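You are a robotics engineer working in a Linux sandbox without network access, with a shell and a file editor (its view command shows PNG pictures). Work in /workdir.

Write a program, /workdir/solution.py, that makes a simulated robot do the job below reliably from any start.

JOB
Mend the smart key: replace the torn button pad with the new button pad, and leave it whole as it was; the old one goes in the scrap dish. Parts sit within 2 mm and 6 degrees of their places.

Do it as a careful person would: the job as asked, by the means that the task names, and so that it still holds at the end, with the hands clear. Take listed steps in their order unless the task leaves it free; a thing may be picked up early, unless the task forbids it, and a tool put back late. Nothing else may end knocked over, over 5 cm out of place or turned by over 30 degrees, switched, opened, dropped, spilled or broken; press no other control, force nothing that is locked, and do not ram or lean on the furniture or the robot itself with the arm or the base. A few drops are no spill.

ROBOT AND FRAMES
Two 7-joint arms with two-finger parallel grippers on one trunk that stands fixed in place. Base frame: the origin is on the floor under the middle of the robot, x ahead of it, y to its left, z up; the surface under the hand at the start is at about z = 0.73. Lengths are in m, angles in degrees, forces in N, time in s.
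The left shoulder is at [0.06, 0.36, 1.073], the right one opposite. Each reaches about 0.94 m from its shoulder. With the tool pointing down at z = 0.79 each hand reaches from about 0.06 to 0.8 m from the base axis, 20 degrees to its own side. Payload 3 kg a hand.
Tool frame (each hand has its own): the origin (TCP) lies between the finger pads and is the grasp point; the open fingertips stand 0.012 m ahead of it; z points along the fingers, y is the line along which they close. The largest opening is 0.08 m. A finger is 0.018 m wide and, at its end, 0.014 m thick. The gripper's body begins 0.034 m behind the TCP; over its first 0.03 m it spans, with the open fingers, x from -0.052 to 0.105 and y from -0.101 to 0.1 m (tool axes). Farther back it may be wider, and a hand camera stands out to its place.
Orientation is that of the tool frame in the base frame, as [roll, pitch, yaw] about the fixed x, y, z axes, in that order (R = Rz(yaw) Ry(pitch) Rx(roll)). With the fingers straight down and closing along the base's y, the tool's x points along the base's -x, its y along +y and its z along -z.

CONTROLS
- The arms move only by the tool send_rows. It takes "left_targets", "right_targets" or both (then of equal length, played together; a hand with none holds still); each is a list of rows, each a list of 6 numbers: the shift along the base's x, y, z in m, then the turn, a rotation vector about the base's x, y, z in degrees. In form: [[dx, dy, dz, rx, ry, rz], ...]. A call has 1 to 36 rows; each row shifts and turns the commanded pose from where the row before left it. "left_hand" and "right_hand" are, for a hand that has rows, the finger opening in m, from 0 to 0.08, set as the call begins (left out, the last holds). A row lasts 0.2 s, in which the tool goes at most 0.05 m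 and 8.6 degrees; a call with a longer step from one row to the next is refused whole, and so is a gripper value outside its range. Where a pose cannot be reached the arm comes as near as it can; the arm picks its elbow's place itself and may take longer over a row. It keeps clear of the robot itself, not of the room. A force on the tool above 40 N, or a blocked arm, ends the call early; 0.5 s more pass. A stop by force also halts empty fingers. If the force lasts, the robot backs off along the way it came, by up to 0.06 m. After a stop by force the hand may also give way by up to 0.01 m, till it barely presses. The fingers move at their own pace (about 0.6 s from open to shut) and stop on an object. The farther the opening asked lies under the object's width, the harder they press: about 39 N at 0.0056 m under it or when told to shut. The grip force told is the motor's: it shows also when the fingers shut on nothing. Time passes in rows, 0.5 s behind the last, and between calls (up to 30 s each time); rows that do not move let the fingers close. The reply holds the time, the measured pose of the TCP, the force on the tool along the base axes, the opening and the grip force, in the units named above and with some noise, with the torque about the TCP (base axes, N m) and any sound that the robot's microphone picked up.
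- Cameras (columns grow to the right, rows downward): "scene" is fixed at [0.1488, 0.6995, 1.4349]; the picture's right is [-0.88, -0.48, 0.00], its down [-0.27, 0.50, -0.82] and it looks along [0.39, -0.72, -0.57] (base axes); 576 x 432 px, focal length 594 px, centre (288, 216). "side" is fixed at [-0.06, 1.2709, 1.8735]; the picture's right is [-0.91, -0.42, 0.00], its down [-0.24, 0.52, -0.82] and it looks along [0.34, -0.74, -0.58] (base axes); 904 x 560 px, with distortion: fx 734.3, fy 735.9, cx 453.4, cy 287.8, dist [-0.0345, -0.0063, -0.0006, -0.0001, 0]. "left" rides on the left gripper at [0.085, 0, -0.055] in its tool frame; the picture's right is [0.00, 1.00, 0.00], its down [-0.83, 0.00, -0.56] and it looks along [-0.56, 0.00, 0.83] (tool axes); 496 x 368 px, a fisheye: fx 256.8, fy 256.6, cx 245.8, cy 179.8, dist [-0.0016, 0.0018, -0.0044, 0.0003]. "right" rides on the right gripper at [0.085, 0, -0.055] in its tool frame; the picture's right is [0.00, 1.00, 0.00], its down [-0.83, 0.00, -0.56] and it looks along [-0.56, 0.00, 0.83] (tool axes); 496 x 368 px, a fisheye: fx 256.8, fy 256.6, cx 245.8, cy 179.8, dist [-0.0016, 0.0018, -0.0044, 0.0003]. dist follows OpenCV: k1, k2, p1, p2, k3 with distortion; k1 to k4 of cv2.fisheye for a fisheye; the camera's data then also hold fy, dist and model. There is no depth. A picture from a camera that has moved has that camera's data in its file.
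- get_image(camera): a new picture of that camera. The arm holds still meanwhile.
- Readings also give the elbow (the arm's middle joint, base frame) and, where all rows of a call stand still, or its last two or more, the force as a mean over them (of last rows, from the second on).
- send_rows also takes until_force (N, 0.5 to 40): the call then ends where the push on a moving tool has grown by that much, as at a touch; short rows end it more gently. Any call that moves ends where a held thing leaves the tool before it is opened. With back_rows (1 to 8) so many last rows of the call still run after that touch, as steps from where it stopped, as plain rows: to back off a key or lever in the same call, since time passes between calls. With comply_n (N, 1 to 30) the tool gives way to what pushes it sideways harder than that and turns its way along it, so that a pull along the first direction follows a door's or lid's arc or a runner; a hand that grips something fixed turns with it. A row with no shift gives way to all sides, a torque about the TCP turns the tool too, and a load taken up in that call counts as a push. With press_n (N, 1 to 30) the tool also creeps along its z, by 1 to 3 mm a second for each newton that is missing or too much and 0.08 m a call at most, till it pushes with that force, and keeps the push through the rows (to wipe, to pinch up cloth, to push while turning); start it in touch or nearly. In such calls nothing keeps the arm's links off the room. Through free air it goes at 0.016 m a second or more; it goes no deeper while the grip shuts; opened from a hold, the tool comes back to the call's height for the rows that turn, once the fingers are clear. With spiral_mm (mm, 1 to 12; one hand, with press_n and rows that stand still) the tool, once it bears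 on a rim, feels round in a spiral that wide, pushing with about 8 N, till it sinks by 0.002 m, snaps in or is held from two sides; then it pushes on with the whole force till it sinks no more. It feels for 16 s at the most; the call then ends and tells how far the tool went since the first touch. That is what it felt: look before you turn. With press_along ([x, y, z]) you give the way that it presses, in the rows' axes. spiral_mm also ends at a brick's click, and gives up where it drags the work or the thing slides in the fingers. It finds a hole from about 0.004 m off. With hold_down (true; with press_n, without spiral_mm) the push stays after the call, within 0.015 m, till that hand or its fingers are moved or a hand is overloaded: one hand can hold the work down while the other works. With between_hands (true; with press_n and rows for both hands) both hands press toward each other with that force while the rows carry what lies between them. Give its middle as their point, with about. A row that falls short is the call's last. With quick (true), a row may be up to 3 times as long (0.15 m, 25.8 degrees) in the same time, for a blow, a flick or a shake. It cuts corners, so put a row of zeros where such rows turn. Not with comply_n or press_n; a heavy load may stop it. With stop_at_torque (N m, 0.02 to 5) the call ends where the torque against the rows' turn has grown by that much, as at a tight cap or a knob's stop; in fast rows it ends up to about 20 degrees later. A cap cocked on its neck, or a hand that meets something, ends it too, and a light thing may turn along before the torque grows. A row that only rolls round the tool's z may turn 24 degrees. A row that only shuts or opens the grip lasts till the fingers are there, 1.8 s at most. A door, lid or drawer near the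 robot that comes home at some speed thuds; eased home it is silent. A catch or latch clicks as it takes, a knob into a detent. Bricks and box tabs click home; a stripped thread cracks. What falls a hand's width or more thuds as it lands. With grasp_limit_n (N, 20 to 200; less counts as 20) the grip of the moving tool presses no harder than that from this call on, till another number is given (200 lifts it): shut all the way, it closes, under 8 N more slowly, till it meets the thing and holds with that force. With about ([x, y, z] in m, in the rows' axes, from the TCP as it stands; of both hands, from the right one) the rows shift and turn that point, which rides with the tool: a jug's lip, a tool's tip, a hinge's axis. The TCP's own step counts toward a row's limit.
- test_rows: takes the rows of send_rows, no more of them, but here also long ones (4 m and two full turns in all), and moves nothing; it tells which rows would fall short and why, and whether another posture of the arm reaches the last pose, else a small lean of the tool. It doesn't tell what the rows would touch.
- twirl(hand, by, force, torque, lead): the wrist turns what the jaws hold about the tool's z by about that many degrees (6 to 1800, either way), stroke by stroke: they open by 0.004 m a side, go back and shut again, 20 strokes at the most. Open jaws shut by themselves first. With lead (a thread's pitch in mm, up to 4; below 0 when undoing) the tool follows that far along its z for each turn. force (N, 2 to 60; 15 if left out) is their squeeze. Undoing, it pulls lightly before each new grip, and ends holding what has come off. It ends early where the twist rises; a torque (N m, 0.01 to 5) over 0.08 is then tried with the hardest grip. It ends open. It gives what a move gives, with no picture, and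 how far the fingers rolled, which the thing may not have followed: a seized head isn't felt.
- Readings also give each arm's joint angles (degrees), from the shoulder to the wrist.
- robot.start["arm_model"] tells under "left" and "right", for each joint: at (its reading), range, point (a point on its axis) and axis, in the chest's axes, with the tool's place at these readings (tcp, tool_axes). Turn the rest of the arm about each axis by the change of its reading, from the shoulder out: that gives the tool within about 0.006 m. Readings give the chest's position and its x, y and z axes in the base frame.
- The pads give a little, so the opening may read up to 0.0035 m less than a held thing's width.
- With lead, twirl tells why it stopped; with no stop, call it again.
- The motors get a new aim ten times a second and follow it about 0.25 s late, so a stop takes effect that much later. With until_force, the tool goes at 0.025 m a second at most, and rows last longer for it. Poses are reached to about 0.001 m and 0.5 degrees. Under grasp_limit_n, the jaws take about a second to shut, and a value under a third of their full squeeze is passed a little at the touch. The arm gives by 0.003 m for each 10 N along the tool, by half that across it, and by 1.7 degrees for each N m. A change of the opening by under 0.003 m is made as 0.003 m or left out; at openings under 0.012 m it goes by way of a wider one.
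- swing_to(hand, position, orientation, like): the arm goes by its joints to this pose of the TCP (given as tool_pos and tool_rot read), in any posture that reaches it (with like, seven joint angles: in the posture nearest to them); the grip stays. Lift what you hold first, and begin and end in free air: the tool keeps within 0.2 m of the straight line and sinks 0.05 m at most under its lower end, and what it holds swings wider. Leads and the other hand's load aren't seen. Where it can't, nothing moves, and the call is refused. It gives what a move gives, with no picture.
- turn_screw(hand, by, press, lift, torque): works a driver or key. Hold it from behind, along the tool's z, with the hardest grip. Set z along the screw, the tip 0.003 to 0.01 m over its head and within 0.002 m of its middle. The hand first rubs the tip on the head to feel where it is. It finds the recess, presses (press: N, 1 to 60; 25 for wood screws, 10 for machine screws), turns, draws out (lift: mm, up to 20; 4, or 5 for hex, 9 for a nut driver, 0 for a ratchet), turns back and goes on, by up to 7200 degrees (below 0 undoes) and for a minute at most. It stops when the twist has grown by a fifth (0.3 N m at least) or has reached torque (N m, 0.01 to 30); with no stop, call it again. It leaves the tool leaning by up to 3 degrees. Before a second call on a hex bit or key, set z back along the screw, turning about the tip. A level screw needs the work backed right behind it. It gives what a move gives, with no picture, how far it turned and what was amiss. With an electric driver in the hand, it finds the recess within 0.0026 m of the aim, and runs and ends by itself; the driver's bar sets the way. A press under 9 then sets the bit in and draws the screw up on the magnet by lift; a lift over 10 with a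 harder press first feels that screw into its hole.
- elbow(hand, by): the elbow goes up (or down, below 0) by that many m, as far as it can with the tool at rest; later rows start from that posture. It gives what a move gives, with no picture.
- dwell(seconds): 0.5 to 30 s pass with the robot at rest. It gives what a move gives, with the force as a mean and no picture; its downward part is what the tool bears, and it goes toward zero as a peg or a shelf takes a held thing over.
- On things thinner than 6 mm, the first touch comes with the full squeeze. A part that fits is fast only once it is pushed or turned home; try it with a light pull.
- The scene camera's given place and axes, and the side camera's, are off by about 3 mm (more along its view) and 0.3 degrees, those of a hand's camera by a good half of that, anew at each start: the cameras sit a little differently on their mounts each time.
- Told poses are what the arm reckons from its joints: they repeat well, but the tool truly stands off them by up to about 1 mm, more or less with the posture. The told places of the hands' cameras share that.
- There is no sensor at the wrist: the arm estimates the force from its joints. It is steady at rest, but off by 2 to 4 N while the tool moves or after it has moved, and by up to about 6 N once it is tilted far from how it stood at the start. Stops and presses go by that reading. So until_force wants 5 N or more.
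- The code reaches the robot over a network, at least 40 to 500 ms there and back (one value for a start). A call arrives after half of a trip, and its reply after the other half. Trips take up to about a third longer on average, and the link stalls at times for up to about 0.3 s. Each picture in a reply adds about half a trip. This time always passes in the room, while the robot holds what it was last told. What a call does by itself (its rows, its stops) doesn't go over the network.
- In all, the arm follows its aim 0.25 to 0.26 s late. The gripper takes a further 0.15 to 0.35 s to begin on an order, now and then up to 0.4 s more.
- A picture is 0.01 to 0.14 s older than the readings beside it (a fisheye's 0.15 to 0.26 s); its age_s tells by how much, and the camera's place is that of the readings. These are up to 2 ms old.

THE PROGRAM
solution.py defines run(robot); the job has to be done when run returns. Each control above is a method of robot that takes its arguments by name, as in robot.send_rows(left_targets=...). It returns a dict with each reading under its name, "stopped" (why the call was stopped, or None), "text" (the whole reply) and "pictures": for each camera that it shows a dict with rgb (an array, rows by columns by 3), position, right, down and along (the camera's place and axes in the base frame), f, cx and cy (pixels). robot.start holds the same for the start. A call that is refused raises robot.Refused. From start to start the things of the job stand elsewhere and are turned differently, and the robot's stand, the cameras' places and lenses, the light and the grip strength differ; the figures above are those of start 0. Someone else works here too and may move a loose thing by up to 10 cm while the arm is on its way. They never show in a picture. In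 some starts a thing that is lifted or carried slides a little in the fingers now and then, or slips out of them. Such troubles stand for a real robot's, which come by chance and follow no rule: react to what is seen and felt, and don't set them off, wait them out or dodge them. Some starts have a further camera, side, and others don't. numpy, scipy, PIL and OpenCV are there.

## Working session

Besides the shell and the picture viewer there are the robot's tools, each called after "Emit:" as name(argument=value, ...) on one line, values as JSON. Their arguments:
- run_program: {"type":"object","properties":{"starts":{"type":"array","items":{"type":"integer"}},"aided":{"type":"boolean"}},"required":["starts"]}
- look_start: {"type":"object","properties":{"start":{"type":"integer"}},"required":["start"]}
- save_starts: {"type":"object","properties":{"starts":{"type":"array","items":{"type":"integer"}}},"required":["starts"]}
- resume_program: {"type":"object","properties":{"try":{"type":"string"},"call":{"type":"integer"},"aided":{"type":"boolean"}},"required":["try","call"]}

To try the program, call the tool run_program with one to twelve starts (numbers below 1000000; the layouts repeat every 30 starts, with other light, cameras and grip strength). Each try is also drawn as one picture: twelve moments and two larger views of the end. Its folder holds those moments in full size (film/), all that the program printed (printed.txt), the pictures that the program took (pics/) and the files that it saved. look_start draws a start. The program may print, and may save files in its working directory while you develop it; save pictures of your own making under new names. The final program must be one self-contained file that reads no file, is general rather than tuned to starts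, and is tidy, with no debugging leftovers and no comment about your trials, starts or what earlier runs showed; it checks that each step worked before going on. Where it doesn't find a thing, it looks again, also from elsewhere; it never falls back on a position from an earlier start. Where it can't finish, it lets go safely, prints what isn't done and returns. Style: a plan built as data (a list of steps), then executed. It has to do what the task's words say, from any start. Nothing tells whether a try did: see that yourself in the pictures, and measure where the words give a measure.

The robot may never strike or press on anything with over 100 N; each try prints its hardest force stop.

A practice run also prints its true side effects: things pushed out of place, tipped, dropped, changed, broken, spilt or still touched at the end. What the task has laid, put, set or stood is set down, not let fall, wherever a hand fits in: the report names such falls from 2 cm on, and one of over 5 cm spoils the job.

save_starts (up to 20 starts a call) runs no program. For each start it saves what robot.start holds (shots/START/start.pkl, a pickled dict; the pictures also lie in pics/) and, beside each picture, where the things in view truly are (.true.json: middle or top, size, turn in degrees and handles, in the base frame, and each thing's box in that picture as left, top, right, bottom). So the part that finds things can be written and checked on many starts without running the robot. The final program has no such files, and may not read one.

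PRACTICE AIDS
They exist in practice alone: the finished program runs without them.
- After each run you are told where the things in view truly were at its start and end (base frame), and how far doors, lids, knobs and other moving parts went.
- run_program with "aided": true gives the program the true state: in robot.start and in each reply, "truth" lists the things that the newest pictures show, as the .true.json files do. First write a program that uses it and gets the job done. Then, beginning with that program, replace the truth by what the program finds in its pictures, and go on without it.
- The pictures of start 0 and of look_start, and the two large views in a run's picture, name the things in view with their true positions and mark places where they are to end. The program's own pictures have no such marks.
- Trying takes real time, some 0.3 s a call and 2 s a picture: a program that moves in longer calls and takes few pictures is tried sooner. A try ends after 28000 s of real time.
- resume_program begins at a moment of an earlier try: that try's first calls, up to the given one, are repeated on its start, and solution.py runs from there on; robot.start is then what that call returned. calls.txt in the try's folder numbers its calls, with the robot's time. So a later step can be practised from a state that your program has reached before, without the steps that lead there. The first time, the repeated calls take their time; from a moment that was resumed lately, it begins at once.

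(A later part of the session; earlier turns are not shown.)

```bash
cd /workdir; python3 -c "
import json,glob,pickle
for s in range(30):
    T={}
    for f in glob.glob(f'shots/{s}/pics/*.true.json'):
        for t in json.load(open(f))['things']: T[t['name']]=t
    d=pickle.load(open(f'shots/{s}/start.pkl','rb'))
    print('---',s,list(d['pictures']), d['left_tool_pos'],d['right_tool_pos'], d['chest position'])
    for n,t in sorted(T.items()):
        print('   ',n,t.get('centre',t.get('top')),t.get('size'),t.get('yaw'),t.get('foot_top_z'))
"
```

```text
--- 0 ['scene', 'right', 'left', 'side'] [0.6105, 0.2017, 1.0611] [0.4993, -0.2274, 1.025] [-0.0, -0.0001, 1.0732]
    new button pad [0.331, -0.014, 0.747] [0.056, 0.028, 0.006] -62.0 [0.744, 0.75]
    open plastic bag [0.8, -0.195, 0.789] None None None
    pad rest [0.331, -0.014, 0.738] [0.068, 0.036, 0.016] -62.0 [0.73, 0.746]
    polishing cloth [0.507, 0.353, 0.755] None None None
    scrap [0.607, -0.016, 0.734] [0.094, 0.064] -87.0 None
    scrap dish [0.607, -0.016, 0.74] [0.1, 0.07, 0.02] -87.0 [0.73, 0.75]
    small plastic bag [0.808, -0.302, 0.744] None None None
    smart key cover [0.465, -0.01, 0.763] [0.084, 0.042, 0.016] -90.0 [0.755, 0.771]
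    smart key leaflet [0.806, 0.136, 0.863] [0.42, 0.193, 0.265] -91.0 [0.73, 0.995]
    smart key shell [0.465, -0.003, 0.757] [0.097, 0.042, 0.01] -90.0 [0.752, 0.762]
--- 1 ['scene', 'right', 'left', 'side'] [0.6186, 0.2882, 1.0473] [0.6059, -0.349, 1.0169] [-0.0, -0.0001, 1.073]
    blue screwdriver [0.836, -0.505, 0.749] [0.15, 0.014, 0.014] 98.0 [0.742, 0.756]
    new button pad [0.38, 0.006, 0.747] [0.056, 0.028, 0.006] -115.0 [0.744, 0.75]
    open plastic bag [0.8, -0.195, 0.789] None None None
    polishing cloth [0.507, 0.353, 0.755] None None None
    scrap [0.552, -0.033, 0.734] [0.094, 0.064] -82.0 None
    scrap dish [0.552, -0.033, 0.74] [0.1, 0.07, 0.02] -82.0 [0.73, 0.75]
    small plastic bag [0.813, -0.385, 0.744] None None None
    smart key cover [0.465, -0.01, 0.763] [0.084, 0.042, 0.016] -90.0 [0.755, 0.771]
    smart key leaflet [0.793, 0.108, 0.863] [0.42, 0.193, 0.265] -90.0 [0.73, 0.995]
    smart key shell [0.465, -0.003, 0.757] [0.097, 0.042, 0.01] -90.0 [0.752, 0.762]
    work board [0.938, -0.372, 0.736] [0.46, 0.35, 0.012] 89.0 [0.73, 0.742]
    yellow screwdriver [0.795, -0.507, 0.75] [0.125, 0.016, 0.016] 92.0 [0.742, 0.758]
--- 2 ['scene', 'right', 'left', 'side'] [0.5603, 0.2804, 1.0902] [0.5769, -0.3152, 1.0196] [-0.0, 0.0, 1.073]
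    new button pad [0.496, -0.033, 0.747] [0.056, 0.028, 0.006] -103.0 [0.744, 0.75]
    pad rest [0.496, -0.033, 0.738] [0.068, 0.036, 0.016] -103.0 [0.73, 0.746]
    polishing cloth [0.657, 0.353, 0.755] None None None
    scrap [0.72, -0.034, 0.734] [0.094, 0.064] -105.0 None
    scrap dish [0.72, -0.034, 0.74] [0.1, 0.07, 0.02] -105.0 [0.73, 0.75]
    smart key cover [0.615, -0.01, 0.763] [0.084, 0.042, 0.016] -90.0 [0.755, 0.771]
    smart key shell [0.615, -0.003, 0.757] [0.097, 0.042, 0.01] -90.0 [0.752, 0.762]
--- 3 ['scene', 'right', 'left', 'side'] [0.5155, 0.3292, 1.0342] [0.6147, -0.1114, 1.0661] [-0.0, 0.0001, 1.073]
    new button pad [0.326, 0.05, 0.747] [0.056, 0.028, 0.006] -119.0 [0.744, 0.75]
    open plastic bag [0.8, -0.095, 0.789] None None None
    polishing cloth [0.507, 0.453, 0.755] None None None
    scrap [0.592, 0.126, 0.734] [0.094, 0.064] 142.0 None
    scrap dish [0.592, 0.126, 0.74] [0.1, 0.07, 0.02] 142.0 [0.73, 0.75]
    small plastic bag [0.813, -0.285, 0.744] None None None
    smart key cover [0.465, 0.09, 0.763] [0.084, 0.042, 0.016] -90.0 [0.755, 0.771]
    smart key leaflet [0.805, 0.279, 0.863] [0.42, 0.193, 0.265] -91.0 [0.73, 0.995]
    smart key shell [0.465, 0.097, 0.757] [0.097, 0.042, 0.01] -90.0 [0.752, 0.762]
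--- 4 ['scene', 'right', 'left', 'side'] [0.6366, 0.2827, 1.0701] [0.5623, -0.2887, 1.0524] [0.0, 0.0, 1.073]
    new button pad [0.326, -0.04, 0.747] [0.056, 0.028, 0.006] -112.0 [0.744, 0.75]
    open plastic bag [0.8, -0.195, 0.789] None None None
    polishing cloth [0.507, 0.353, 0.755] None None None
    scrap [0.577, -0.024, 0.734] [0.094, 0.064] 45.0 None
    scrap dish [0.577, -0.024, 0.74] [0.1, 0.07, 0.02] 45.0 [0.73, 0.75]
    small plastic bag [0.813, -0.385, 0.744] None None None
    smart key cover [0.465, -0.01, 0.763] [0.084, 0.042, 0.016] -90.0 [0.755, 0.771]
    smart key leaflet [0.792, 0.126, 0.863] [0.42, 0.193, 0.265] -91.0 [0.73, 0.995]
    smart key shell [0.465, -0.003, 0.757] [0.097, 0.042, 0.01] -90.0 [0.752, 0.762]
--- 5 ['scene', 'right', 'left', 'side'] [0.6277, 0.2936, 1.049] [0.5784, -0.1927, 1.0713] [0.0, 0.0001, 1.0728]
    new button pad [0.402, 0.003, 0.747] [0.056, 0.028, 0.006] -86.0 [0.744, 0.75]
    open plastic bag [0.8, -0.145, 0.789] None None None
    pad rest [0.402, 0.003, 0.738] [0.068, 0.036, 0.016] -86.0 [0.73, 0.746]
    polishing cloth [0.507, 0.403, 0.755] None None None
    scrap [0.587, 0.038, 0.734] [0.094, 0.064] -175.0 None
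    scrap dish [0.587, 0.038, 0.74] [0.1, 0.07, 0.02] -175.0 [0.73, 0.75]
    small plastic bag [0.813, -0.335, 0.744] None None None
    smart key cover [0.465, 0.04, 0.763] [0.084, 0.042, 0.016] -90.0 [0.755, 0.771]
    smart key leaflet [0.809, 0.155, 0.863] [0.42, 0.193, 0.265] -90.0 [0.73, 0.995]
    smart key shell [0.465, 0.047, 0.757] [0.097, 0.042, 0.01] -90.0 [0.752, 0.762]
--- 6 ['scene', 'right', 'left', 'side'] [0.5295, 0.1817, 1.0929] [0.4978, -0.2351, 1.053] [-0.0, -0.0, 1.0728]
    new button pad [0.428, -0.053, 0.747] [0.056, 0.028, 0.006] -81.0 [0.744, 0.75]
    pad rest [0.428, -0.053, 0.738] [0.068, 0.036, 0.016] -81.0 [0.73, 0.746]
    polishing cloth [0.607, 0.303, 0.755] None None None
    scrap [0.66, -0.069, 0.734] [0.094, 0.064] -118.0 None
    scrap dish [0.66, -0.069, 0.74] [0.1, 0.07, 0.02] -118.0 [0.73, 0.75]
    smart key cover [0.565, -0.06, 0.763] [0.084, 0.042, 0.016] -90.0 [0.755, 0.771]
    smart key shell [0.565, -0.053, 0.757] [0.097, 0.042, 0.01] -90.0 [0.752, 0.762]
--- 7 ['scene', 'right', 'left', 'side'] [0.5762, 0.3198, 1.0635] [0.6258, -0.171, 1.0724] [-0.0001, -0.0, 1.0729]
    new button pad [0.516, 0.013, 0.747] [0.056, 0.028, 0.006] -80.0 [0.744, 0.75]
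    open plastic bag [0.95, -0.145, 0.789] None None None
    pad rest [0.516, 0.013, 0.738] [0.068, 0.036, 0.016] -80.0 [0.73, 0.746]
    polishing cloth [0.657, 0.403, 0.755] None None None
    scrap [0.74, 0.022, 0.734] [0.094, 0.064] -76.0 None
    scrap dish [0.74, 0.022, 0.74] [0.1, 0.07, 0.02] -76.0 [0.73, 0.75]
    smart key cover [0.615, 0.04, 0.763] [0.084, 0.042, 0.016] -90.0 [0.755, 0.771]
    smart key shell [0.615, 0.047, 0.757] [0.097, 0.042, 0.01] -90.0 [0.752, 0.762]
--- 8 ['scene', 'right', 'left', 'side'] [0.5415, 0.3791, 0.9952] [0.4798, -0.0726, 1.0005] [0.0, 0.0002, 1.0729]
    new button pad [0.381, 0.076, 0.747] [0.056, 0.028, 0.006] -52.0 [0.744, 0.75]
    open plastic bag [0.85, -0.095, 0.789] None None None
    pad rest [0.381, 0.076, 0.738] [0.068, 0.036, 0.016] -52.0 [0.73, 0.746]
    polishing cloth [0.557, 0.453, 0.755] None None None
    scrap [0.609, 0.094, 0.734] [0.094, 0.064] -72.0 None
    scrap dish [0.609, 0.094, 0.74] [0.1, 0.07, 0.02] -72.0 [0.73, 0.75]
    smart key cover [0.515, 0.09, 0.763] [0.084, 0.042, 0.016] -90.0 [0.755, 0.771]
    smart key leaflet [0.851, 0.211, 0.863] [0.42, 0.193, 0.265] -91.0 [0.73, 0.995]
    smart key shell [0.515, 0.097, 0.757] [0.097, 0.042, 0.01] -90.0 [0.752, 0.762]
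--- 9 ['scene', 'right', 'left', 'side'] [0.6564, 0.1184, 1.0692] [0.5932, -0.3422, 1.0196] [0.0001, 0.0, 1.0731]
    new button pad [0.396, -0.091, 0.747] [0.056, 0.028, 0.006] -107.0 [0.744, 0.75]
    open plastic bag [0.85, -0.295, 0.789] None None None
    pad rest [0.396, -0.091, 0.738] [0.068, 0.036, 0.016] -107.0 [0.73, 0.746]
    polishing cloth [0.557, 0.253, 0.755] None None None
    scrap [0.614, -0.13, 0.734] [0.094, 0.064] -95.0 None
    scrap dish [0.614, -0.13, 0.74] [0.1, 0.07, 0.02] -95.0 [0.73, 0.75]
    small plastic bag [0.863, -0.485, 0.744] None None None
    smart key cover [0.515, -0.11, 0.763] [0.084, 0.042, 0.016] -90.0 [0.755, 0.771]
    smart key leaflet [0.846, 0.028, 0.863] [0.42, 0.193, 0.265] -95.0 [0.73, 0.995]
    smart key shell [0.515, -0.103, 0.757] [0.097, 0.042, 0.01] -90.0 [0.752, 0.762]
--- 10 ['scene', 'right', 'left', 'side'] [0.6128, 0.1192, 1.024] [0.502, -0.2913, 1.0797] [-0.0, 0.0001, 1.0731]
    new button pad [0.33, -0.104, 0.747] [0.056, 0.028, 0.006] -55.0 [0.744, 0.75]
    open plastic bag [0.8, -0.245, 0.789] None None None
    pad rest [0.33, -0.104, 0.738] [0.068, 0.036, 0.016] -55.0 [0.73, 0.746]
    polishing cloth [0.507, 0.303, 0.755] None None None
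    scrap [0.554, -0.085, 0.734] [0.094, 0.064] -81.0 None
    scrap dish [0.554, -0.085, 0.74] [0.1, 0.07, 0.02] -81.0 [0.73, 0.75]
    smart key cover [0.465, -0.06, 0.763] [0.084, 0.042, 0.016] -90.0 [0.755, 0.771]
    smart key leaflet [0.804, 0.06, 0.863] [0.42, 0.193, 0.265] -88.0 [0.73, 0.995]
    smart key shell [0.465, -0.053, 0.757] [0.097, 0.042, 0.01] -90.0 [0.752, 0.762]
--- 11 ['scene', 'right', 'left', 'side'] [0.4818, 0.1979, 1.0094] [0.4789, -0.2709, 1.0305] [-0.0, 0.0, 1.0731]
    new button pad [0.465, -0.032, 0.747] [0.056, 0.028, 0.006] -115.0 [0.744, 0.75]
    pad rest [0.465, -0.032, 0.738] [0.068, 0.036, 0.016] -115.0 [0.73, 0.746]
    polishing cloth [0.607, 0.353, 0.755] None None None
    scrap [0.71, -0.002, 0.734] [0.094, 0.064] -71.0 None
    scrap dish [0.71, -0.002, 0.74] [0.1, 0.07, 0.02] -71.0 [0.73, 0.75]
    smart key cover [0.565, -0.01, 0.763] [0.084, 0.042, 0.016] -90.0 [0.755, 0.771]
    smart key shell [0.565, -0.003, 0.757] [0.097, 0.042, 0.01] -90.0 [0.752, 0.762]
--- 12 ['scene', 'right', 'left', 'side'] [0.5626, 0.1126, 0.998] [0.5109, -0.2886, 1.0065] [0.0001, -0.0, 1.0729]
    new button pad [0.452, -0.019, 0.747] [0.056, 0.028, 0.006] -78.0 [0.744, 0.75]
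    open plastic bag [0.85, -0.245, 0.789] None None None
    pad rest [0.452, -0.019, 0.738] [0.068, 0.036, 0.016] -78.0 [0.73, 0.746]
    polishing cloth [0.557, 0.303, 0.755] None None None
    scrap [0.642, -0.067, 0.734] [0.094, 0.064] -62.0 None
    scrap dish [0.642, -0.067, 0.74] [0.1, 0.07, 0.02] -62.0 [0.73, 0.75]
    small plastic bag [0.858, -0.351, 0.744] None None None
    smart key cover [0.515, -0.06, 0.763] [0.084, 0.042, 0.016] -90.0 [0.755, 0.771]
    smart key leaflet [0.855, 0.076, 0.863] [0.42, 0.193, 0.265] -91.0 [0.73, 0.995]
    smart key shell [0.515, -0.053, 0.757] [0.097, 0.042, 0.01] -90.0 [0.752, 0.762]
--- 13 ['scene', 'right', 'left', 'side'] [0.6595, 0.1869, 1.0929] [0.5166, -0.304, 1.0922] [-0.0, -0.0001, 1.073]
    new button pad [0.54, -0.096, 0.747] [0.056, 0.028, 0.006] -54.0 [0.744, 0.75]
    pad rest [0.54, -0.096, 0.738] [0.068, 0.036, 0.016] -54.0 [0.73, 0.746]
    polishing cloth [0.657, 0.303, 0.755] None None None
    scrap [0.713, -0.058, 0.734] [0.094, 0.064] -73.0 None
    scrap dish [0.713, -0.058, 0.74] [0.1, 0.07, 0.02] -73.0 [0.73, 0.75]
    smart key cover [0.615, -0.06, 0.763] [0.084, 0.042, 0.016] -90.0 [0.755, 0.771]
    smart key leaflet [0.953, 0.085, 0.863] [0.42, 0.193, 0.265] -90.0 [0.73, 0.995]
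    smart key shell [0.615, -0.053, 0.757] [0.097, 0.042, 0.01] -90.0 [0.752, 0.762]
--- 14 ['scene', 'right', 'left', 'side'] [0.5965, 0.132, 1.08] [0.6145, -0.3051, 1.0235] [0.0001, 0.0, 1.0731]
    blue screwdriver [0.836, -0.555, 0.749] [0.15, 0.014, 0.014] 98.0 [0.742, 0.756]
    new button pad [0.362, -0.079, 0.747] [0.056, 0.028, 0.006] -89.0 [0.744, 0.75]
    open plastic bag [0.8, -0.245, 0.789] None None None
    pad rest [0.362, -0.079, 0.738] [0.068, 0.036, 0.016] -89.0 [0.73, 0.746]
    polishing cloth [0.507, 0.303, 0.755] None None None
    scrap [0.575, -0.086, 0.734] [0.094, 0.064] -87.0 None
    scrap dish [0.575, -0.086, 0.74] [0.1, 0.07, 0.02] -87.0 [0.73, 0.75]
    small plastic bag [0.813, -0.435, 0.744] None None None
    smart key cover [0.465, -0.06, 0.763] [0.084, 0.042, 0.016] -90.0 [0.755, 0.771]
    smart key leaflet [0.808, 0.07, 0.863] [0.42, 0.193, 0.265] -92.0 [0.73, 0.995]
    smart key shell [0.465, -0.053, 0.757] [0.097, 0.042, 0.01] -90.0 [0.752, 0.762]
    work board [0.938, -0.422, 0.736] [0.46, 0.35, 0.012] 89.0 [0.73, 0.742]
    yellow screwdriver [0.795, -0.557, 0.75] [0.125, 0.016, 0.016] 92.0 [0.742, 0.758]
--- 15 ['scene', 'right', 'left', 'side'] [0.6133, 0.1901, 1.0481] [0.5469, -0.3342, 0.9882] [-0.0001, -0.0001, 1.073]
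    new button pad [0.414, -0.096, 0.747] [0.056, 0.028, 0.006] -112.0 [0.744, 0.75]
    open plastic bag [0.9, -0.245, 0.789] None None None
    pad rest [0.414, -0.096, 0.738] [0.068, 0.036, 0.016] -112.0 [0.73, 0.746]
    polishing cloth [0.607, 0.303, 0.755] None None None
    scrap [0.676, -0.125, 0.734] [0.094, 0.064] 71.0 None
    scrap dish [0.676, -0.125, 0.74] [0.1, 0.07, 0.02] 71.0 [0.73, 0.75]
    small plastic bag [0.908, -0.351, 0.744] None None None
    smart key cover [0.565, -0.06, 0.763] [0.084, 0.042, 0.016] -90.0 [0.755, 0.771]
    smart key leaflet [0.899, 0.048, 0.863] [0.42, 0.193, 0.265] -90.0 [0.73, 0.995]
    smart key shell [0.565, -0.053, 0.757] [0.097, 0.042, 0.01] -90.0 [0.752, 0.762]
--- 16 ['scene', 'right', 'left', 'side'] [0.5293, 0.2178, 1.0017] [0.6499, -0.1645, 0.9878] [0.0, 0.0, 1.0732]
    new button pad [0.453, 0.066, 0.747] [0.056, 0.028, 0.006] -110.0 [0.744, 0.75]
    open plastic bag [0.9, -0.145, 0.789] None None None
    pad rest [0.453, 0.066, 0.738] [0.068, 0.036, 0.016] -110.0 [0.73, 0.746]
    polishing cloth [0.607, 0.403, 0.755] None None None
    scrap [0.725, 0.05, 0.734] [0.094, 0.064] -78.0 None
    scrap dish [0.725, 0.05, 0.74] [0.1, 0.07, 0.02] -78.0 [0.73, 0.75]
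    small plastic bag [0.913, -0.335, 0.744] None None None
    smart key cover [0.565, 0.04, 0.763] [0.084, 0.042, 0.016] -90.0 [0.755, 0.771]
    smart key leaflet [0.892, 0.155, 0.863] [0.42, 0.193, 0.265] -90.0 [0.73, 0.995]
    smart key shell [0.565, 0.047, 0.757] [0.097, 0.042, 0.01] -90.0 [0.752, 0.762]
--- 17 ['scene', 'right', 'left', 'side'] [0.6149, 0.2049, 1.0151] [0.5724, -0.2216, 1.0452] [-0.0001, 0.0, 1.0732]
    new button pad [0.313, -0.009, 0.747] [0.056, 0.028, 0.006] -57.0 [0.744, 0.75]
    open plastic bag [0.8, -0.195, 0.789] None None None
    polishing cloth [0.507, 0.353, 0.755] None None None
    scrap [0.6, 0.017, 0.734] [0.094, 0.064] 144.0 None
    scrap dish [0.6, 0.017, 0.74] [0.1, 0.07, 0.02] 144.0 [0.73, 0.75]
    small plastic bag [0.813, -0.385, 0.744] None None None
    smart key cover [0.465, -0.01, 0.763] [0.084, 0.042, 0.016] -90.0 [0.755, 0.771]
    smart key leaflet [0.803, 0.097, 0.863] [0.42, 0.193, 0.265] -89.0 [0.73, 0.995]
    smart key shell [0.465, -0.003, 0.757] [0.097, 0.042, 0.01] -90.0 [0.752, 0.762]
--- 18 ['scene', 'right', 'left', 'side'] [0.5544, 0.1833, 1.0147] [0.5047, -0.2737, 1.0083] [0.0001, -0.0002, 1.073]
    new button pad [0.47, -0.031, 0.747] [0.056, 0.028, 0.006] -77.0 [0.744, 0.75]
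    pad rest [0.47, -0.031, 0.738] [0.068, 0.036, 0.016] -77.0 [0.73, 0.746]
    polishing cloth [0.607, 0.303, 0.755] None None None
    scrap [0.707, -0.069, 0.734] [0.094, 0.064] -127.0 None
    scrap dish [0.707, -0.069, 0.74] [0.1, 0.07, 0.02] -127.0 [0.73, 0.75]
    smart key cover [0.565, -0.06, 0.763] [0.084, 0.042, 0.016] -90.0 [0.755, 0.771]
    smart key leaflet [0.898, 0.13, 0.863] [0.42, 0.193, 0.265] -92.0 [0.73, 0.995]
    smart key shell [0.565, -0.053, 0.757] [0.097, 0.042, 0.01] -90.0 [0.752, 0.762]
--- 19 ['scene', 'right', 'left', 'side'] [0.4902, 0.2324, 1.007] [0.4644, -0.2477, 1.0837] [-0.0001, -0.0001, 1.0729]
    new button pad [0.503, 0.011, 0.747] [0.056, 0.028, 0.006] -102.0 [0.744, 0.75]
    pad rest [0.503, 0.011, 0.738] [0.068, 0.036, 0.016] -102.0 [0.73, 0.746]
    polishing cloth [0.657, 0.353, 0.755] None None None
    scrap [0.714, -0.034, 0.734] [0.094, 0.064] 148.0 None
    scrap dish [0.714, -0.034, 0.74] [0.1, 0.07, 0.02] 148.0 [0.73, 0.75]
    smart key cover [0.615, -0.01, 0.763] [0.084, 0.042, 0.016] -90.0 [0.755, 0.771]
    smart key shell [0.615, -0.003, 0.757] [0.097, 0.042, 0.01] -90.0 [0.752, 0.762]
--- 20 ['scene', 'right', 'left', 'side'] [0.5244, 0.3244, 1.0557] [0.6313, -0.2346, 0.9976] [0.0002, 0.0002, 1.073]
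    blue screwdriver [0.886, -0.455, 0.749] [0.15, 0.014, 0.014] 98.0 [0.742, 0.756]
    new button pad [0.371, 0.05, 0.747] [0.056, 0.028, 0.006] -58.0 [0.744, 0.75]
    open plastic bag [0.85, -0.145, 0.789] None None None
    pad rest [0.371, 0.05, 0.738] [0.068, 0.036, 0.016] -58.0 [0.73, 0.746]
    polishing cloth [0.557, 0.403, 0.755] None None None
    scrap [0.603, 0.055, 0.734] [0.094, 0.064] -94.0 None
    scrap dish [0.603, 0.055, 0.74] [0.1, 0.07, 0.02] -94.0 [0.73, 0.75]
    small plastic bag [0.863, -0.335, 0.744] None None None
    smart key cover [0.515, 0.04, 0.763] [0.084, 0.042, 0.016] -90.0 [0.755, 0.771]
    smart key leaflet [0.849, 0.187, 0.863] [0.42, 0.193, 0.265] -94.0 [0.73, 0.995]
    smart key shell [0.515, 0.047, 0.757] [0.097, 0.042, 0.01] -90.0 [0.752, 0.762]
    yellow screwdriver [0.845, -0.457, 0.75] [0.125, 0.016, 0.016] 92.0 [0.742, 0.758]
--- 21 ['scene', 'right', 'left', 'side'] [0.6219, 0.2573, 1.0547] [0.4774, -0.2377, 1.0031] [0.0, 0.0003, 1.073]
    new button pad [0.402, 0.036, 0.747] [0.056, 0.028, 0.006] -88.0 [0.744, 0.75]
    open plastic bag [0.85, -0.195, 0.789] None None None
    pad rest [0.402, 0.036, 0.738] [0.068, 0.036, 0.016] -88.0 [0.73, 0.746]
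    polishing cloth [0.557, 0.353, 0.755] None None None
    scrap [0.602, 0.014, 0.734] [0.094, 0.064] 107.0 None
    scrap dish [0.602, 0.014, 0.74] [0.1, 0.07, 0.02] 107.0 [0.73, 0.75]
    smart key cover [0.515, -0.01, 0.763] [0.084, 0.042, 0.016] -90.0 [0.755, 0.771]
    smart key leaflet [0.858, 0.184, 0.863] [0.42, 0.193, 0.265] -88.0 [0.73, 0.995]
    smart key shell [0.515, -0.003, 0.757] [0.097, 0.042, 0.01] -90.0 [0.752, 0.762]
--- 22 ['scene', 'right', 'left', 'side'] [0.5578, 0.1303, 1.0027] [0.459, -0.2718, 1.0786] [0.0002, -0.0, 1.0731]
    new button pad [0.323, -0.102, 0.747] [0.056, 0.028, 0.006] -114.0 [0.744, 0.75]
    pad rest [0.323, -0.102, 0.738] [0.068, 0.036, 0.016] -114.0 [0.73, 0.746]
    polishing cloth [0.507, 0.303, 0.755] None None None
    scrap [0.597, -0.081, 0.734] [0.094, 0.064] -109.0 None
    scrap dish [0.597, -0.081, 0.74] [0.1, 0.07, 0.02] -109.0 [0.73, 0.75]
    smart key cover [0.465, -0.06, 0.763] [0.084, 0.042, 0.016] -90.0 [0.755, 0.771]
    smart key leaflet [0.793, 0.077, 0.863] [0.42, 0.193, 0.265] -90.0 [0.73, 0.995]
    smart key shell [0.465, -0.053, 0.757] [0.097, 0.042, 0.01] -90.0 [0.752, 0.762]
--- 23 ['scene', 'right', 'left', 'side'] [0.4955, 0.2548, 1.0787] [0.5941, -0.2319, 1.0175] [0.0, -0.0001, 1.073]
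    new button pad [0.433, -0.01, 0.747] [0.056, 0.028, 0.006] -61.0 [0.744, 0.75]
    open plastic bag [0.85, -0.195, 0.789] None None None
    pad rest [0.433, -0.01, 0.738] [0.068, 0.036, 0.016] -61.0 [0.73, 0.746]
    polishing cloth [0.557, 0.353, 0.755] None None None
    scrap [0.654, -0.003, 0.734] [0.094, 0.064] -105.0 None
    scrap dish [0.654, -0.003, 0.74] [0.1, 0.07, 0.02] -105.0 [0.73, 0.75]
    small plastic bag [0.863, -0.385, 0.744] None None None
    smart key cover [0.515, -0.01, 0.763] [0.084, 0.042, 0.016] -90.0 [0.755, 0.771]
    smart key shell [0.515, -0.003, 0.757] [0.097, 0.042, 0.01] -90.0 [0.752, 0.762]
--- 24 ['scene', 'right', 'left', 'side'] [0.4801, 0.0696, 1.0364] [0.5049, -0.351, 1.0673] [-0.0, 0.0002, 1.0731]
    new button pad [0.503, -0.146, 0.747] [0.056, 0.028, 0.006] -88.0 [0.744, 0.75]
    pad rest [0.503, -0.146, 0.738] [0.068, 0.036, 0.016] -88.0 [0.73, 0.746]
    polishing cloth [0.607, 0.253, 0.755] None None None
    scrap [0.66, -0.11, 0.734] [0.094, 0.064] -115.0 None
    scrap dish [0.66, -0.11, 0.74] [0.1, 0.07, 0.02] -115.0 [0.73, 0.75]
    smart key cover [0.565, -0.11, 0.763] [0.084, 0.042, 0.016] -90.0 [0.755, 0.771]
    smart key shell [0.565, -0.103, 0.757] [0.097, 0.042, 0.01] -90.0 [0.752, 0.762]
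--- 25 ['scene', 'right', 'left', 'side'] [0.4939, 0.2509, 1.0526] [0.5046, -0.1414, 1.0256] [-0.0, -0.0001, 1.0729]
    new button pad [0.42, -0.011, 0.747] [0.056, 0.028, 0.006] -87.0 [0.744, 0.75]
    open plastic bag [0.85, -0.145, 0.789] None None None
    pad rest [0.42, -0.011, 0.738] [0.068, 0.036, 0.016] -87.0 [0.73, 0.746]
    polishing cloth [0.557, 0.403, 0.755] None None None
    scrap [0.64, 0.031, 0.734] [0.094, 0.064] -85.0 None
    scrap dish [0.64, 0.031, 0.74] [0.1, 0.07, 0.02] -85.0 [0.73, 0.75]
    smart key cover [0.515, 0.04, 0.763] [0.084, 0.042, 0.016] -90.0 [0.755, 0.771]
    smart key leaflet [0.847, 0.185, 0.863] [0.42, 0.193, 0.265] -91.0 [0.73, 0.995]
    smart key shell [0.515, 0.047, 0.757] [0.097, 0.042, 0.01] -90.0 [0.752, 0.762]
--- 26 ['scene', 'right', 'left', 'side'] [0.5294, 0.2276, 1.0799] [0.595, -0.2919, 1.0155] [0.0002, 0.0002, 1.0731]
    new button pad [0.497, -0.007, 0.747] [0.056, 0.028, 0.006] -78.0 [0.744, 0.75]
    open plastic bag [0.9, -0.195, 0.789] None None None
    pad rest [0.497, -0.007, 0.738] [0.068, 0.036, 0.016] -78.0 [0.73, 0.746]
    polishing cloth [0.607, 0.353, 0.755] None None None
    scrap [0.652, -0.001, 0.734] [0.094, 0.064] -71.0 None
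    scrap dish [0.652, -0.001, 0.74] [0.1, 0.07, 0.02] -71.0 [0.73, 0.75]
    small plastic bag [0.913, -0.385, 0.744] None None None
    smart key cover [0.565, -0.01, 0.763] [0.084, 0.042, 0.016] -90.0 [0.755, 0.771]
    smart key shell [0.565, -0.003, 0.757] [0.097, 0.042, 0.01] -90.0 [0.752, 0.762]
--- 27 ['scene', 'right', 'left', 'side'] [0.4313, 0.286, 1.0328] [0.4989, -0.1952, 1.032] [-0.0001, 0.0, 1.0731]
    new button pad [0.409, 0.028, 0.747] [0.056, 0.028, 0.006] -92.0 [0.744, 0.75]
    open plastic bag [0.8, -0.145, 0.789] None None None
    pad rest [0.409, 0.028, 0.738] [0.068, 0.036, 0.016] -92.0 [0.73, 0.746]
    polishing cloth [0.507, 0.403, 0.755] None None None
    scrap [0.584, 0.057, 0.734] [0.094, 0.064] -148.0 None
    scrap dish [0.584, 0.057, 0.74] [0.1, 0.07, 0.02] -148.0 [0.73, 0.75]
    small plastic bag [0.813, -0.335, 0.744] None None None
    smart key cover [0.465, 0.04, 0.763] [0.084, 0.042, 0.016] -90.0 [0.755, 0.771]
    smart key leaflet [0.797, 0.215, 0.863] [0.42, 0.193, 0.265] -90.0 [0.73, 0.995]
    smart key shell [0.465, 0.047, 0.757] [0.097, 0.042, 0.01] -90.0 [0.752, 0.762]
--- 28 ['scene', 'right', 'left', 'side'] [0.5412, 0.2313, 1.0514] [0.6046, -0.1924, 1.0371] [0.0, 0.0, 1.0729]
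    new button pad [0.451, 0.016, 0.747] [0.056, 0.028, 0.006] -78.0 [0.744, 0.75]
    open plastic bag [0.9, -0.145, 0.789] None None None
    pad rest [0.451, 0.016, 0.738] [0.068, 0.036, 0.016] -78.0 [0.73, 0.746]
    polishing cloth [0.607, 0.403, 0.755] None None None
    scrap [0.667, 0.019, 0.734] [0.094, 0.064] -82.0 None
    scrap dish [0.667, 0.019, 0.74] [0.1, 0.07, 0.02] -82.0 [0.73, 0.75]
    small plastic bag [0.913, -0.335, 0.744] None None None
    smart key cover [0.565, 0.04, 0.763] [0.084, 0.042, 0.016] -90.0 [0.755, 0.771]
    smart key leaflet [0.892, 0.149, 0.863] [0.42, 0.193, 0.265] -93.0 [0.73, 0.995]
    smart key shell [0.565, 0.047, 0.757] [0.097, 0.042, 0.01] -90.0 [0.752, 0.762]
--- 29 ['scene', 'right', 'left', 'side'] [0.5474, 0.2495, 0.9989] [0.6225, -0.2687, 1.0489] [-0.0001, -0.0, 1.0731]
    blue screwdriver [0.886, -0.455, 0.749] [0.15, 0.014, 0.014] 98.0 [0.742, 0.756]
    new button pad [0.356, 0.057, 0.747] [0.056, 0.028, 0.006] -83.0 [0.744, 0.75]
    open plastic bag [0.85, -0.145, 0.789] None None None
    pad rest [0.356, 0.057, 0.738] [0.068, 0.036, 0.016] -83.0 [0.73, 0.746]
    polishing cloth [0.557, 0.403, 0.755] None None None
    scrap [0.593, 0.021, 0.734] [0.094, 0.064] -92.0 None
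    scrap dish [0.593, 0.021, 0.74] [0.1, 0.07, 0.02] -92.0 [0.73, 0.75]
    small plastic bag [0.863, -0.335, 0.744] None None None
    smart key cover [0.515, 0.04, 0.763] [0.084, 0.042, 0.016] -90.0 [0.755, 0.771]
    smart key leaflet [0.844, 0.186, 0.863] [0.42, 0.193, 0.265] -93.0 [0.73, 0.995]
    smart key shell [0.515, 0.047, 0.757] [0.097, 0.042, 0.01] -90.0 [0.752, 0.762]
    yellow screwdriver [0.845, -0.458, 0.75] [0.125, 0.016, 0.016] 92.0 [0.742, 0.758]
```

```bash
cd /workdir; mkdir -p v; cat > crop.py <<'E'
import sys
from PIL import Image
def crop(src,box,sc,dst,rot=0):
    im=Image.open(src).convert('RGB').crop(box)
    im=im.resize((int(im.width*sc),int(im.height*sc)),Image.LANCZOS)
    if rot: im=im.rotate(rot,expand=True)
    im.save(dst)
if __name__=='__main__':
    a=sys.argv
    crop(a[1],tuple(map(int,a[2].split(','))),float(a[3]),a[4],int(a[5]) if len(a)>5 else 0)
E
python3 crop.py shots/0/pics/000_scene.png 0,120,440,400 3 v/a.png; python3 crop.py shots/0/pics/000_left.png 50,130,370,345 4 v/b.png 180
```

```text
(no output)
```

View /workdir/v/a.png

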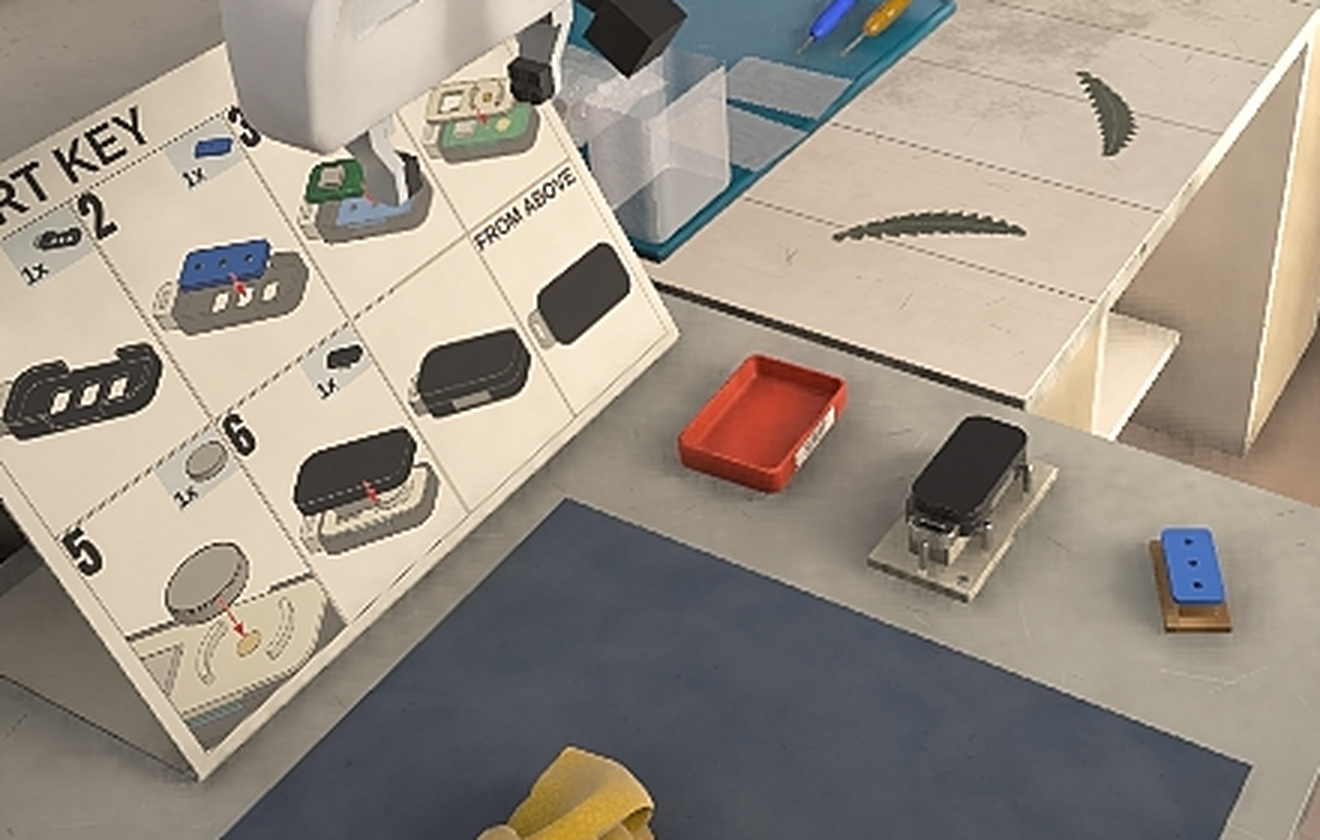

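View /workdir/v/b.png

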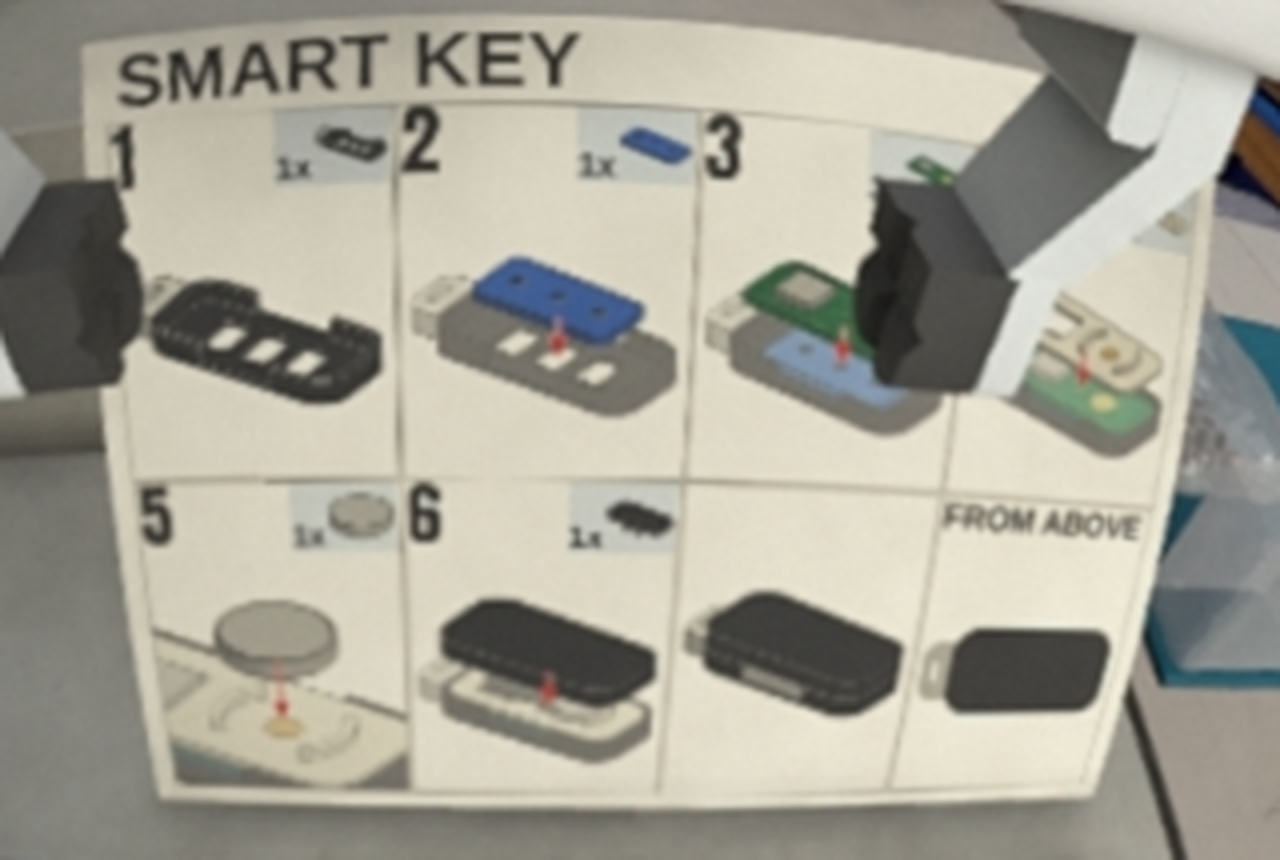

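```bash
cd /workdir; cat > lib0.py <<'E'
import numpy as np, cv2, pickle
from scipy.spatial.transform import Rotation as Rot
DOWN = Rot.from_euler('xyz',[180,0,180],degrees=True)
def Rz(a): return Rot.from_euler('z',a,degrees=True)
def Rx(a): return Rot.from_euler('x',a,degrees=True)
def Ry(a): return Rot.from_euler('y',a,degrees=True)
CAM_P=np.array([0.085,0,-0.055]); CAM_A=np.array([-0.563,0,0.8264])
class Bot:
    def __init__(s,robot):
        s.r=robot; s.last=robot.start; s.n=0
    def pose(s,h):
        return np.array(s.last[h+'_tool_pos'],float), Rot.from_euler('xyz',s.last[h+'_tool_rot'],degrees=True)
    def rows(s,h,p,R,step=0.04,ang=7.5,n=None):
        p0,R0=s.pose(h)
        d=np.array(p)-p0; rv=np.degrees(((R if R is not None else R0)*R0.inv()).as_rotvec())
        if n is None: n=int(max(1,np.ceil(np.linalg.norm(d)/step),np.ceil(np.linalg.norm(rv)/ang)))
        return [list(map(float,np.r_[d,rv]/n))]*n
    def send(s,h,rows,hand=None,**k):
        a={h+'_targets':rows}
        if hand is not None: a[h+'_hand']=hand
        s.last=s.r.send_rows(**a,**k); s.show(h); return s.last
    def show(s,h):
        L=s.last
        print('t %.1f'%L['time'],h,L[h+'_tool_pos'],L[h+'_tool_rot'],'F',L[h+'_ft_force'],'T',L[h+'_torque'],'gap',L[h+'_finger_gap'],L[h+'_grip_force'],'stop',L['stopped'], [ (k,v) for k,v in L.items() if 'sound' in k or 'heard' in k], list(L.get('pictures',{})))
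    def move(s,h,p,R=None,hand=None,step=0.04,ang=7.5,n=None,**k):
        rows=s.rows(h,p,R,step,ang,n)
        while rows:
            s.send(h,rows[:36],hand,**k); rows=rows[36:]
        return s.last
    def grip(s,h,w,n=5,**k):
        return s.send(h,[[0]*6]*n,w,**k)
    def look(s,c,name=None):
        r=s.r.get_image(camera=c); s.last=r
        p=r['pictures'][c]
        if name: pickle.dump({'pic':p,'read':{k:v for k,v in r.items() if k!='pictures'}},open(name+'.pkl','wb'))
        return p
    def view(s,h,target,R,dist,off=0):
        a=Rot.from_euler('y',-off,degrees=True).apply(CAM_A)
        return s.move(h,np.array(target)-R.apply(CAM_P+dist*a),R)
E
cat > main.py <<'E'
def run(robot):
    import os
    print(os.getcwd(), os.path.exists('/workdir/lib0.py'))
    b=Bot(robot)
    T={t['name']:t for t in robot.start['truth']} if isinstance(robot.start['truth'],list) else robot.start['truth']
    print(T)
    k=np.array([0.465,-0.005,0.765])
    b.move('left',[0.55,0.30,1.06],DOWN)
    b.move('right',[0.465,-0.005,0.90],DOWN)
    print(b.last['text'])
    b.look('right','a0'); print(b.last['text'])
    b.move('right',[0.465,-0.005,0.83],DOWN); b.look('right','a1')
    b.move('right',[0.465,-0.005,0.80],DOWN); b.look('right','a2')
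    b.move('right',[0.53,-0.005,0.80],DOWN); b.look('right','a3')
    b.move('right',[0.465,-0.005,0.80],Rz(90)*DOWN); b.look('right','a4')
    b.move('right',[0.465,0.05,0.80],Rz(90)*DOWN); b.look('right','a5')
    b.move('right',[0.465,-0.005,0.80],Rz(45)*DOWN); b.look('right','a6')
    b.move('right',[0.465,-0.005,0.80],Rz(-45)*DOWN); b.look('right','a7')
    b.move('right',[0.465,-0.005,0.80],Rz(-90)*DOWN); b.look('right','a8')
    b.move('right',[0.465,0.02,0.80],Rz(-90)*DOWN); b.look('right','a9')
    b.move('right',[0.33,-0.014,0.79],DOWN); b.look('right','a10')
    b.move('right',[0.45,-0.3,1.0],DOWN)
    b.move('left',[0.66,0.22,0.98],Ry(-15)*DOWN); b.look('left','l0')
    b.move('left',[0.68,0.07,0.98],Ry(-15)*DOWN); b.look('left','l1')
    b.move('left',[0.64,0.24,0.86],Ry(-15)*DOWN); b.look('left','l2')
    b.move('left',[0.64,0.10,0.86],Ry(-15)*DOWN); b.look('left','l3')
E
cat lib0.py main.py > solution.py
```

```text
(no output)
```

Emit:
run_program(starts=[0], aided=true)

```text
start 0: the program crashed; ended at 4 s after 3 calls; force stops 0; side effects: none; picture: runs/003_start0/film.png
truly, at the start (base frame, m): new button pad middle [0.331, -0.014, 0.747], turned -62.0 degrees; smart key cover middle [0.465, -0.01, 0.763], turned -90.0 degrees; scrap top [0.607, -0.016, 0.734], turned -87.0 degrees; smart key leaflet middle [0.806, 0.136, 0.863], turned -91.0 degrees; smart key shell middle [0.465, -0.003, 0.757], turned -90.0 degrees; polishing cloth middle [0.507, 0.353, 0.755], its own corners [[0.464, 0.328, 0.748], [0.518, 0.255, 0.733], [0.56, 0.352, 0.733], [0.444, 0.466, 0.733]], 22% lying open; scrap dish middle [0.607, -0.016, 0.74], turned -87.0 degrees; open plastic bag middle [0.8, -0.195, 0.789]; pad rest middle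 [0.331, -0.014, 0.738], turned -62.0 degrees; small plastic bag middle [0.808, -0.302, 0.744]
truly, at the end (base frame, m): new button pad middle [0.331, -0.014, 0.747], turned -62.0 degrees; smart key cover middle [0.465, -0.01, 0.763], turned -90.0 degrees; scrap top [0.607, -0.016, 0.734], turned -87.0 degrees; smart key shell middle [0.465, -0.003, 0.757], turned -90.0 degrees; pad rest middle [0.331, -0.014, 0.738], turned -62.0 degrees; scrap dish middle [0.607, -0.016, 0.74], turned -87.0 degrees; polishing cloth middle [0.507, 0.353, 0.755], its own corners [[0.464, 0.328, 0.748], [0.518, 0.255, 0.733], [0.56, 0.352, 0.733], [0.444, 0.466, 0.733]], 22% lying open; smart key leaflet middle [0.806, 0.136, 0.863], turned -91.0 degrees; open plastic bag middle [0.8, -0.195, 0.789]
h', 'centre': [0.607, -0.016, 0.74], 'size': [0.1, 0.07, 0.02], 'yaw': -87.0, 'tilt': 0, 'foot_top_z': [0.73, 0.75]}, 'open plastic bag': {'name': 'open plastic bag', 'centre': [0.8, -0.195, 0.789], 'corners': [[0.775, -0.15, 0.843], [0.775, -0.24, 0.843], [0.825, -0.24, 0.743], [0.825, -0.15, 0.843]], 'top_z': 0.843}, 'pad rest': {'name': 'pad rest', 'centre': [0.331, -0.014, 0.738], 'size': [0.068, 0.036, 0.016], 'yaw': -62.0, 'tilt': 0, 'foot_top_z': [0.73, 0.746]}, 'small plastic bag': {'name': 'small plastic bag', 'centre': [0.808, -0.302, 0.744], 'corners': [[0.757, -0.332, 0.743], [0.857, -0.341, 0.746], [0.863, -0.271, 0.745], [0.763, -0.263, 0.743]], 'top_z': 0.747}}
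t 1.2 left [0.5498, 0.3002, 1.0591] [-179.8, 0.1, -180.0] F [0.6, 0.3, 0.6] T [-0.07, -0.15, 0.04] gap 0.0799 0.0 stop None [] []
t 3.5 right [0.4649, -0.0047, 0.9003] [-179.9, 0.0, -179.9] F [1.0, -0.6, -0.4] T [0.09, 0.13, -0.02] gap 0.0799 0.1 stop None [] []
time: 3.5
left_tool_pos: [0.5497, 0.3005, 1.0595]
left_tool_rot: [180.0, 0.0, -179.9]
left_ft_force: [0.9, 0.5, 0.0]
left_torque: [-0.05, -0.01, 0.06]
left_finger_gap: 0.0799
left_grip_force: 0.0
left_joint angles: [6.5, -8.5, 0.4, 130.1, 0.1, 58.4, 6.9]
left_elbow: [0.0949, 0.3549, 1.3979]
right_tool_pos: [0.4649, -0.0047, 0.9003]
right_tool_rot: [-179.9, 0.0, -179.9]
right_ft_force: [1.0, -0.6, -0.4]
right_torque: [0.09, 0.13, -0.02]
right_finger_gap: 0.0799
right_grip_force: 0.1
right_joint angles: [22.6, 13.8, 18.5, 129.5, -7.2, 37.7, 46.3]
right_elbow: [0.19, -0.2781, 1.361]
right joints allow a turn about the tool's z of: [80.0, -290.0]
chest position: [0.0001, 0.0001, 1.0732]
chest axes: [[1.0, 0.0001, -0.0001], [-0.0001, 1.0, -0.0002], [0.0001, 0.0002, 1.0]]
taken
Traceback (most recent call last):
  File "solution.py", line 51, in run
    b.move('right',[0.465,-0.005,0.83],DOWN); b.look('right','a1')
    ~~~~~~^^^^^^^^^^^^^^^^^^^^^^^^^^^^^^^^^^
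  File "solution.py", line 26, in move
    rows=s.rows(h,p,R,step,ang,n)
  File "solution.py", line 14, in rows
    p0,R0=s.pose(h)
          ~~~~~~^^^
  File "solution.py", line 12, in pose
    return np.array(s.last[h+'_tool_pos'],float), Rot.from_euler('xyz',s.last[h+'_tool_rot'],degrees=True)
                    ~~~~~~^^^^^^^^^^^^^^^
KeyError: 'right_tool_pos'
```

```bash
cd /workdir; ls -R runs/003_start0 | head -40; head -c 600 runs/003_start0/printed.txt; cat runs/003_start0/calls.txt; sed -i "s/r=s.r.get_image(camera=c); s.last=r/r=s.r.get_image(camera=c); s.img=r/; s/for k,v in r.items() if k!='pictures'}/for k,v in {**s.last,**r}.items() if k!='pictures'}/" lib0.py; sed -i "s/b.look('right','a0'); print(b.last\['text'\])/b.look('right','a0'); print(b.img.keys())/; /print(T)/d" main.py; cat lib0.py main.py > solution.py
```

```text
runs/003_start0:
a0.pkl
calls.txt
film
film.png
pics
printed.txt
solution.py

runs/003_start0/film:
00_0s.png
01_0s.png
02_0s.png
03_0s.png
04_0s.png
05_0s.png
06_4s.png
07_4s.png
08_4s.png
09_4s.png
10_4s.png
11_4s.png

runs/003_start0/pics:
000_left.json
000_left.png
000_right.json
000_right.png
000_scene.json
000_scene.png
000_side.json
000_side.png
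003_right.json
003_right.png
/workdir/runs/003_start0 True
{'new button pad': {'name': 'new button pad', 'centre': [0.331, -0.014, 0.747], 'size': [0.056, 0.028, 0.006], 'yaw': -62.0, 'tilt': 0, 'foot_top_z': [0.744, 0.75]}, 'smart key cover': {'name': 'smart key cover', 'centre': [0.465, -0.01, 0.763], 'size': [0.084, 0.042, 0.016], 'yaw': -90.0, 'tilt': 0, 'foot_top_z': [0.755, 0.771]}, 'scrap': {'name': 'scrap', 'top': [0.607, -0.016, 0.734], 'size': [0.094, 0.064], 'yaw': -87.0}, 'smart key leaflet': {'name': 'smart key leaflet', 'centre': [0.806, 0.136, 0.863], 'size': [0.42, 0.193, 0.265], 'yaw': -91.0, 'tilt': 0, '1 1.2 s send_rows
2 3.5 s send_rows
3 3.7 s get_image
```

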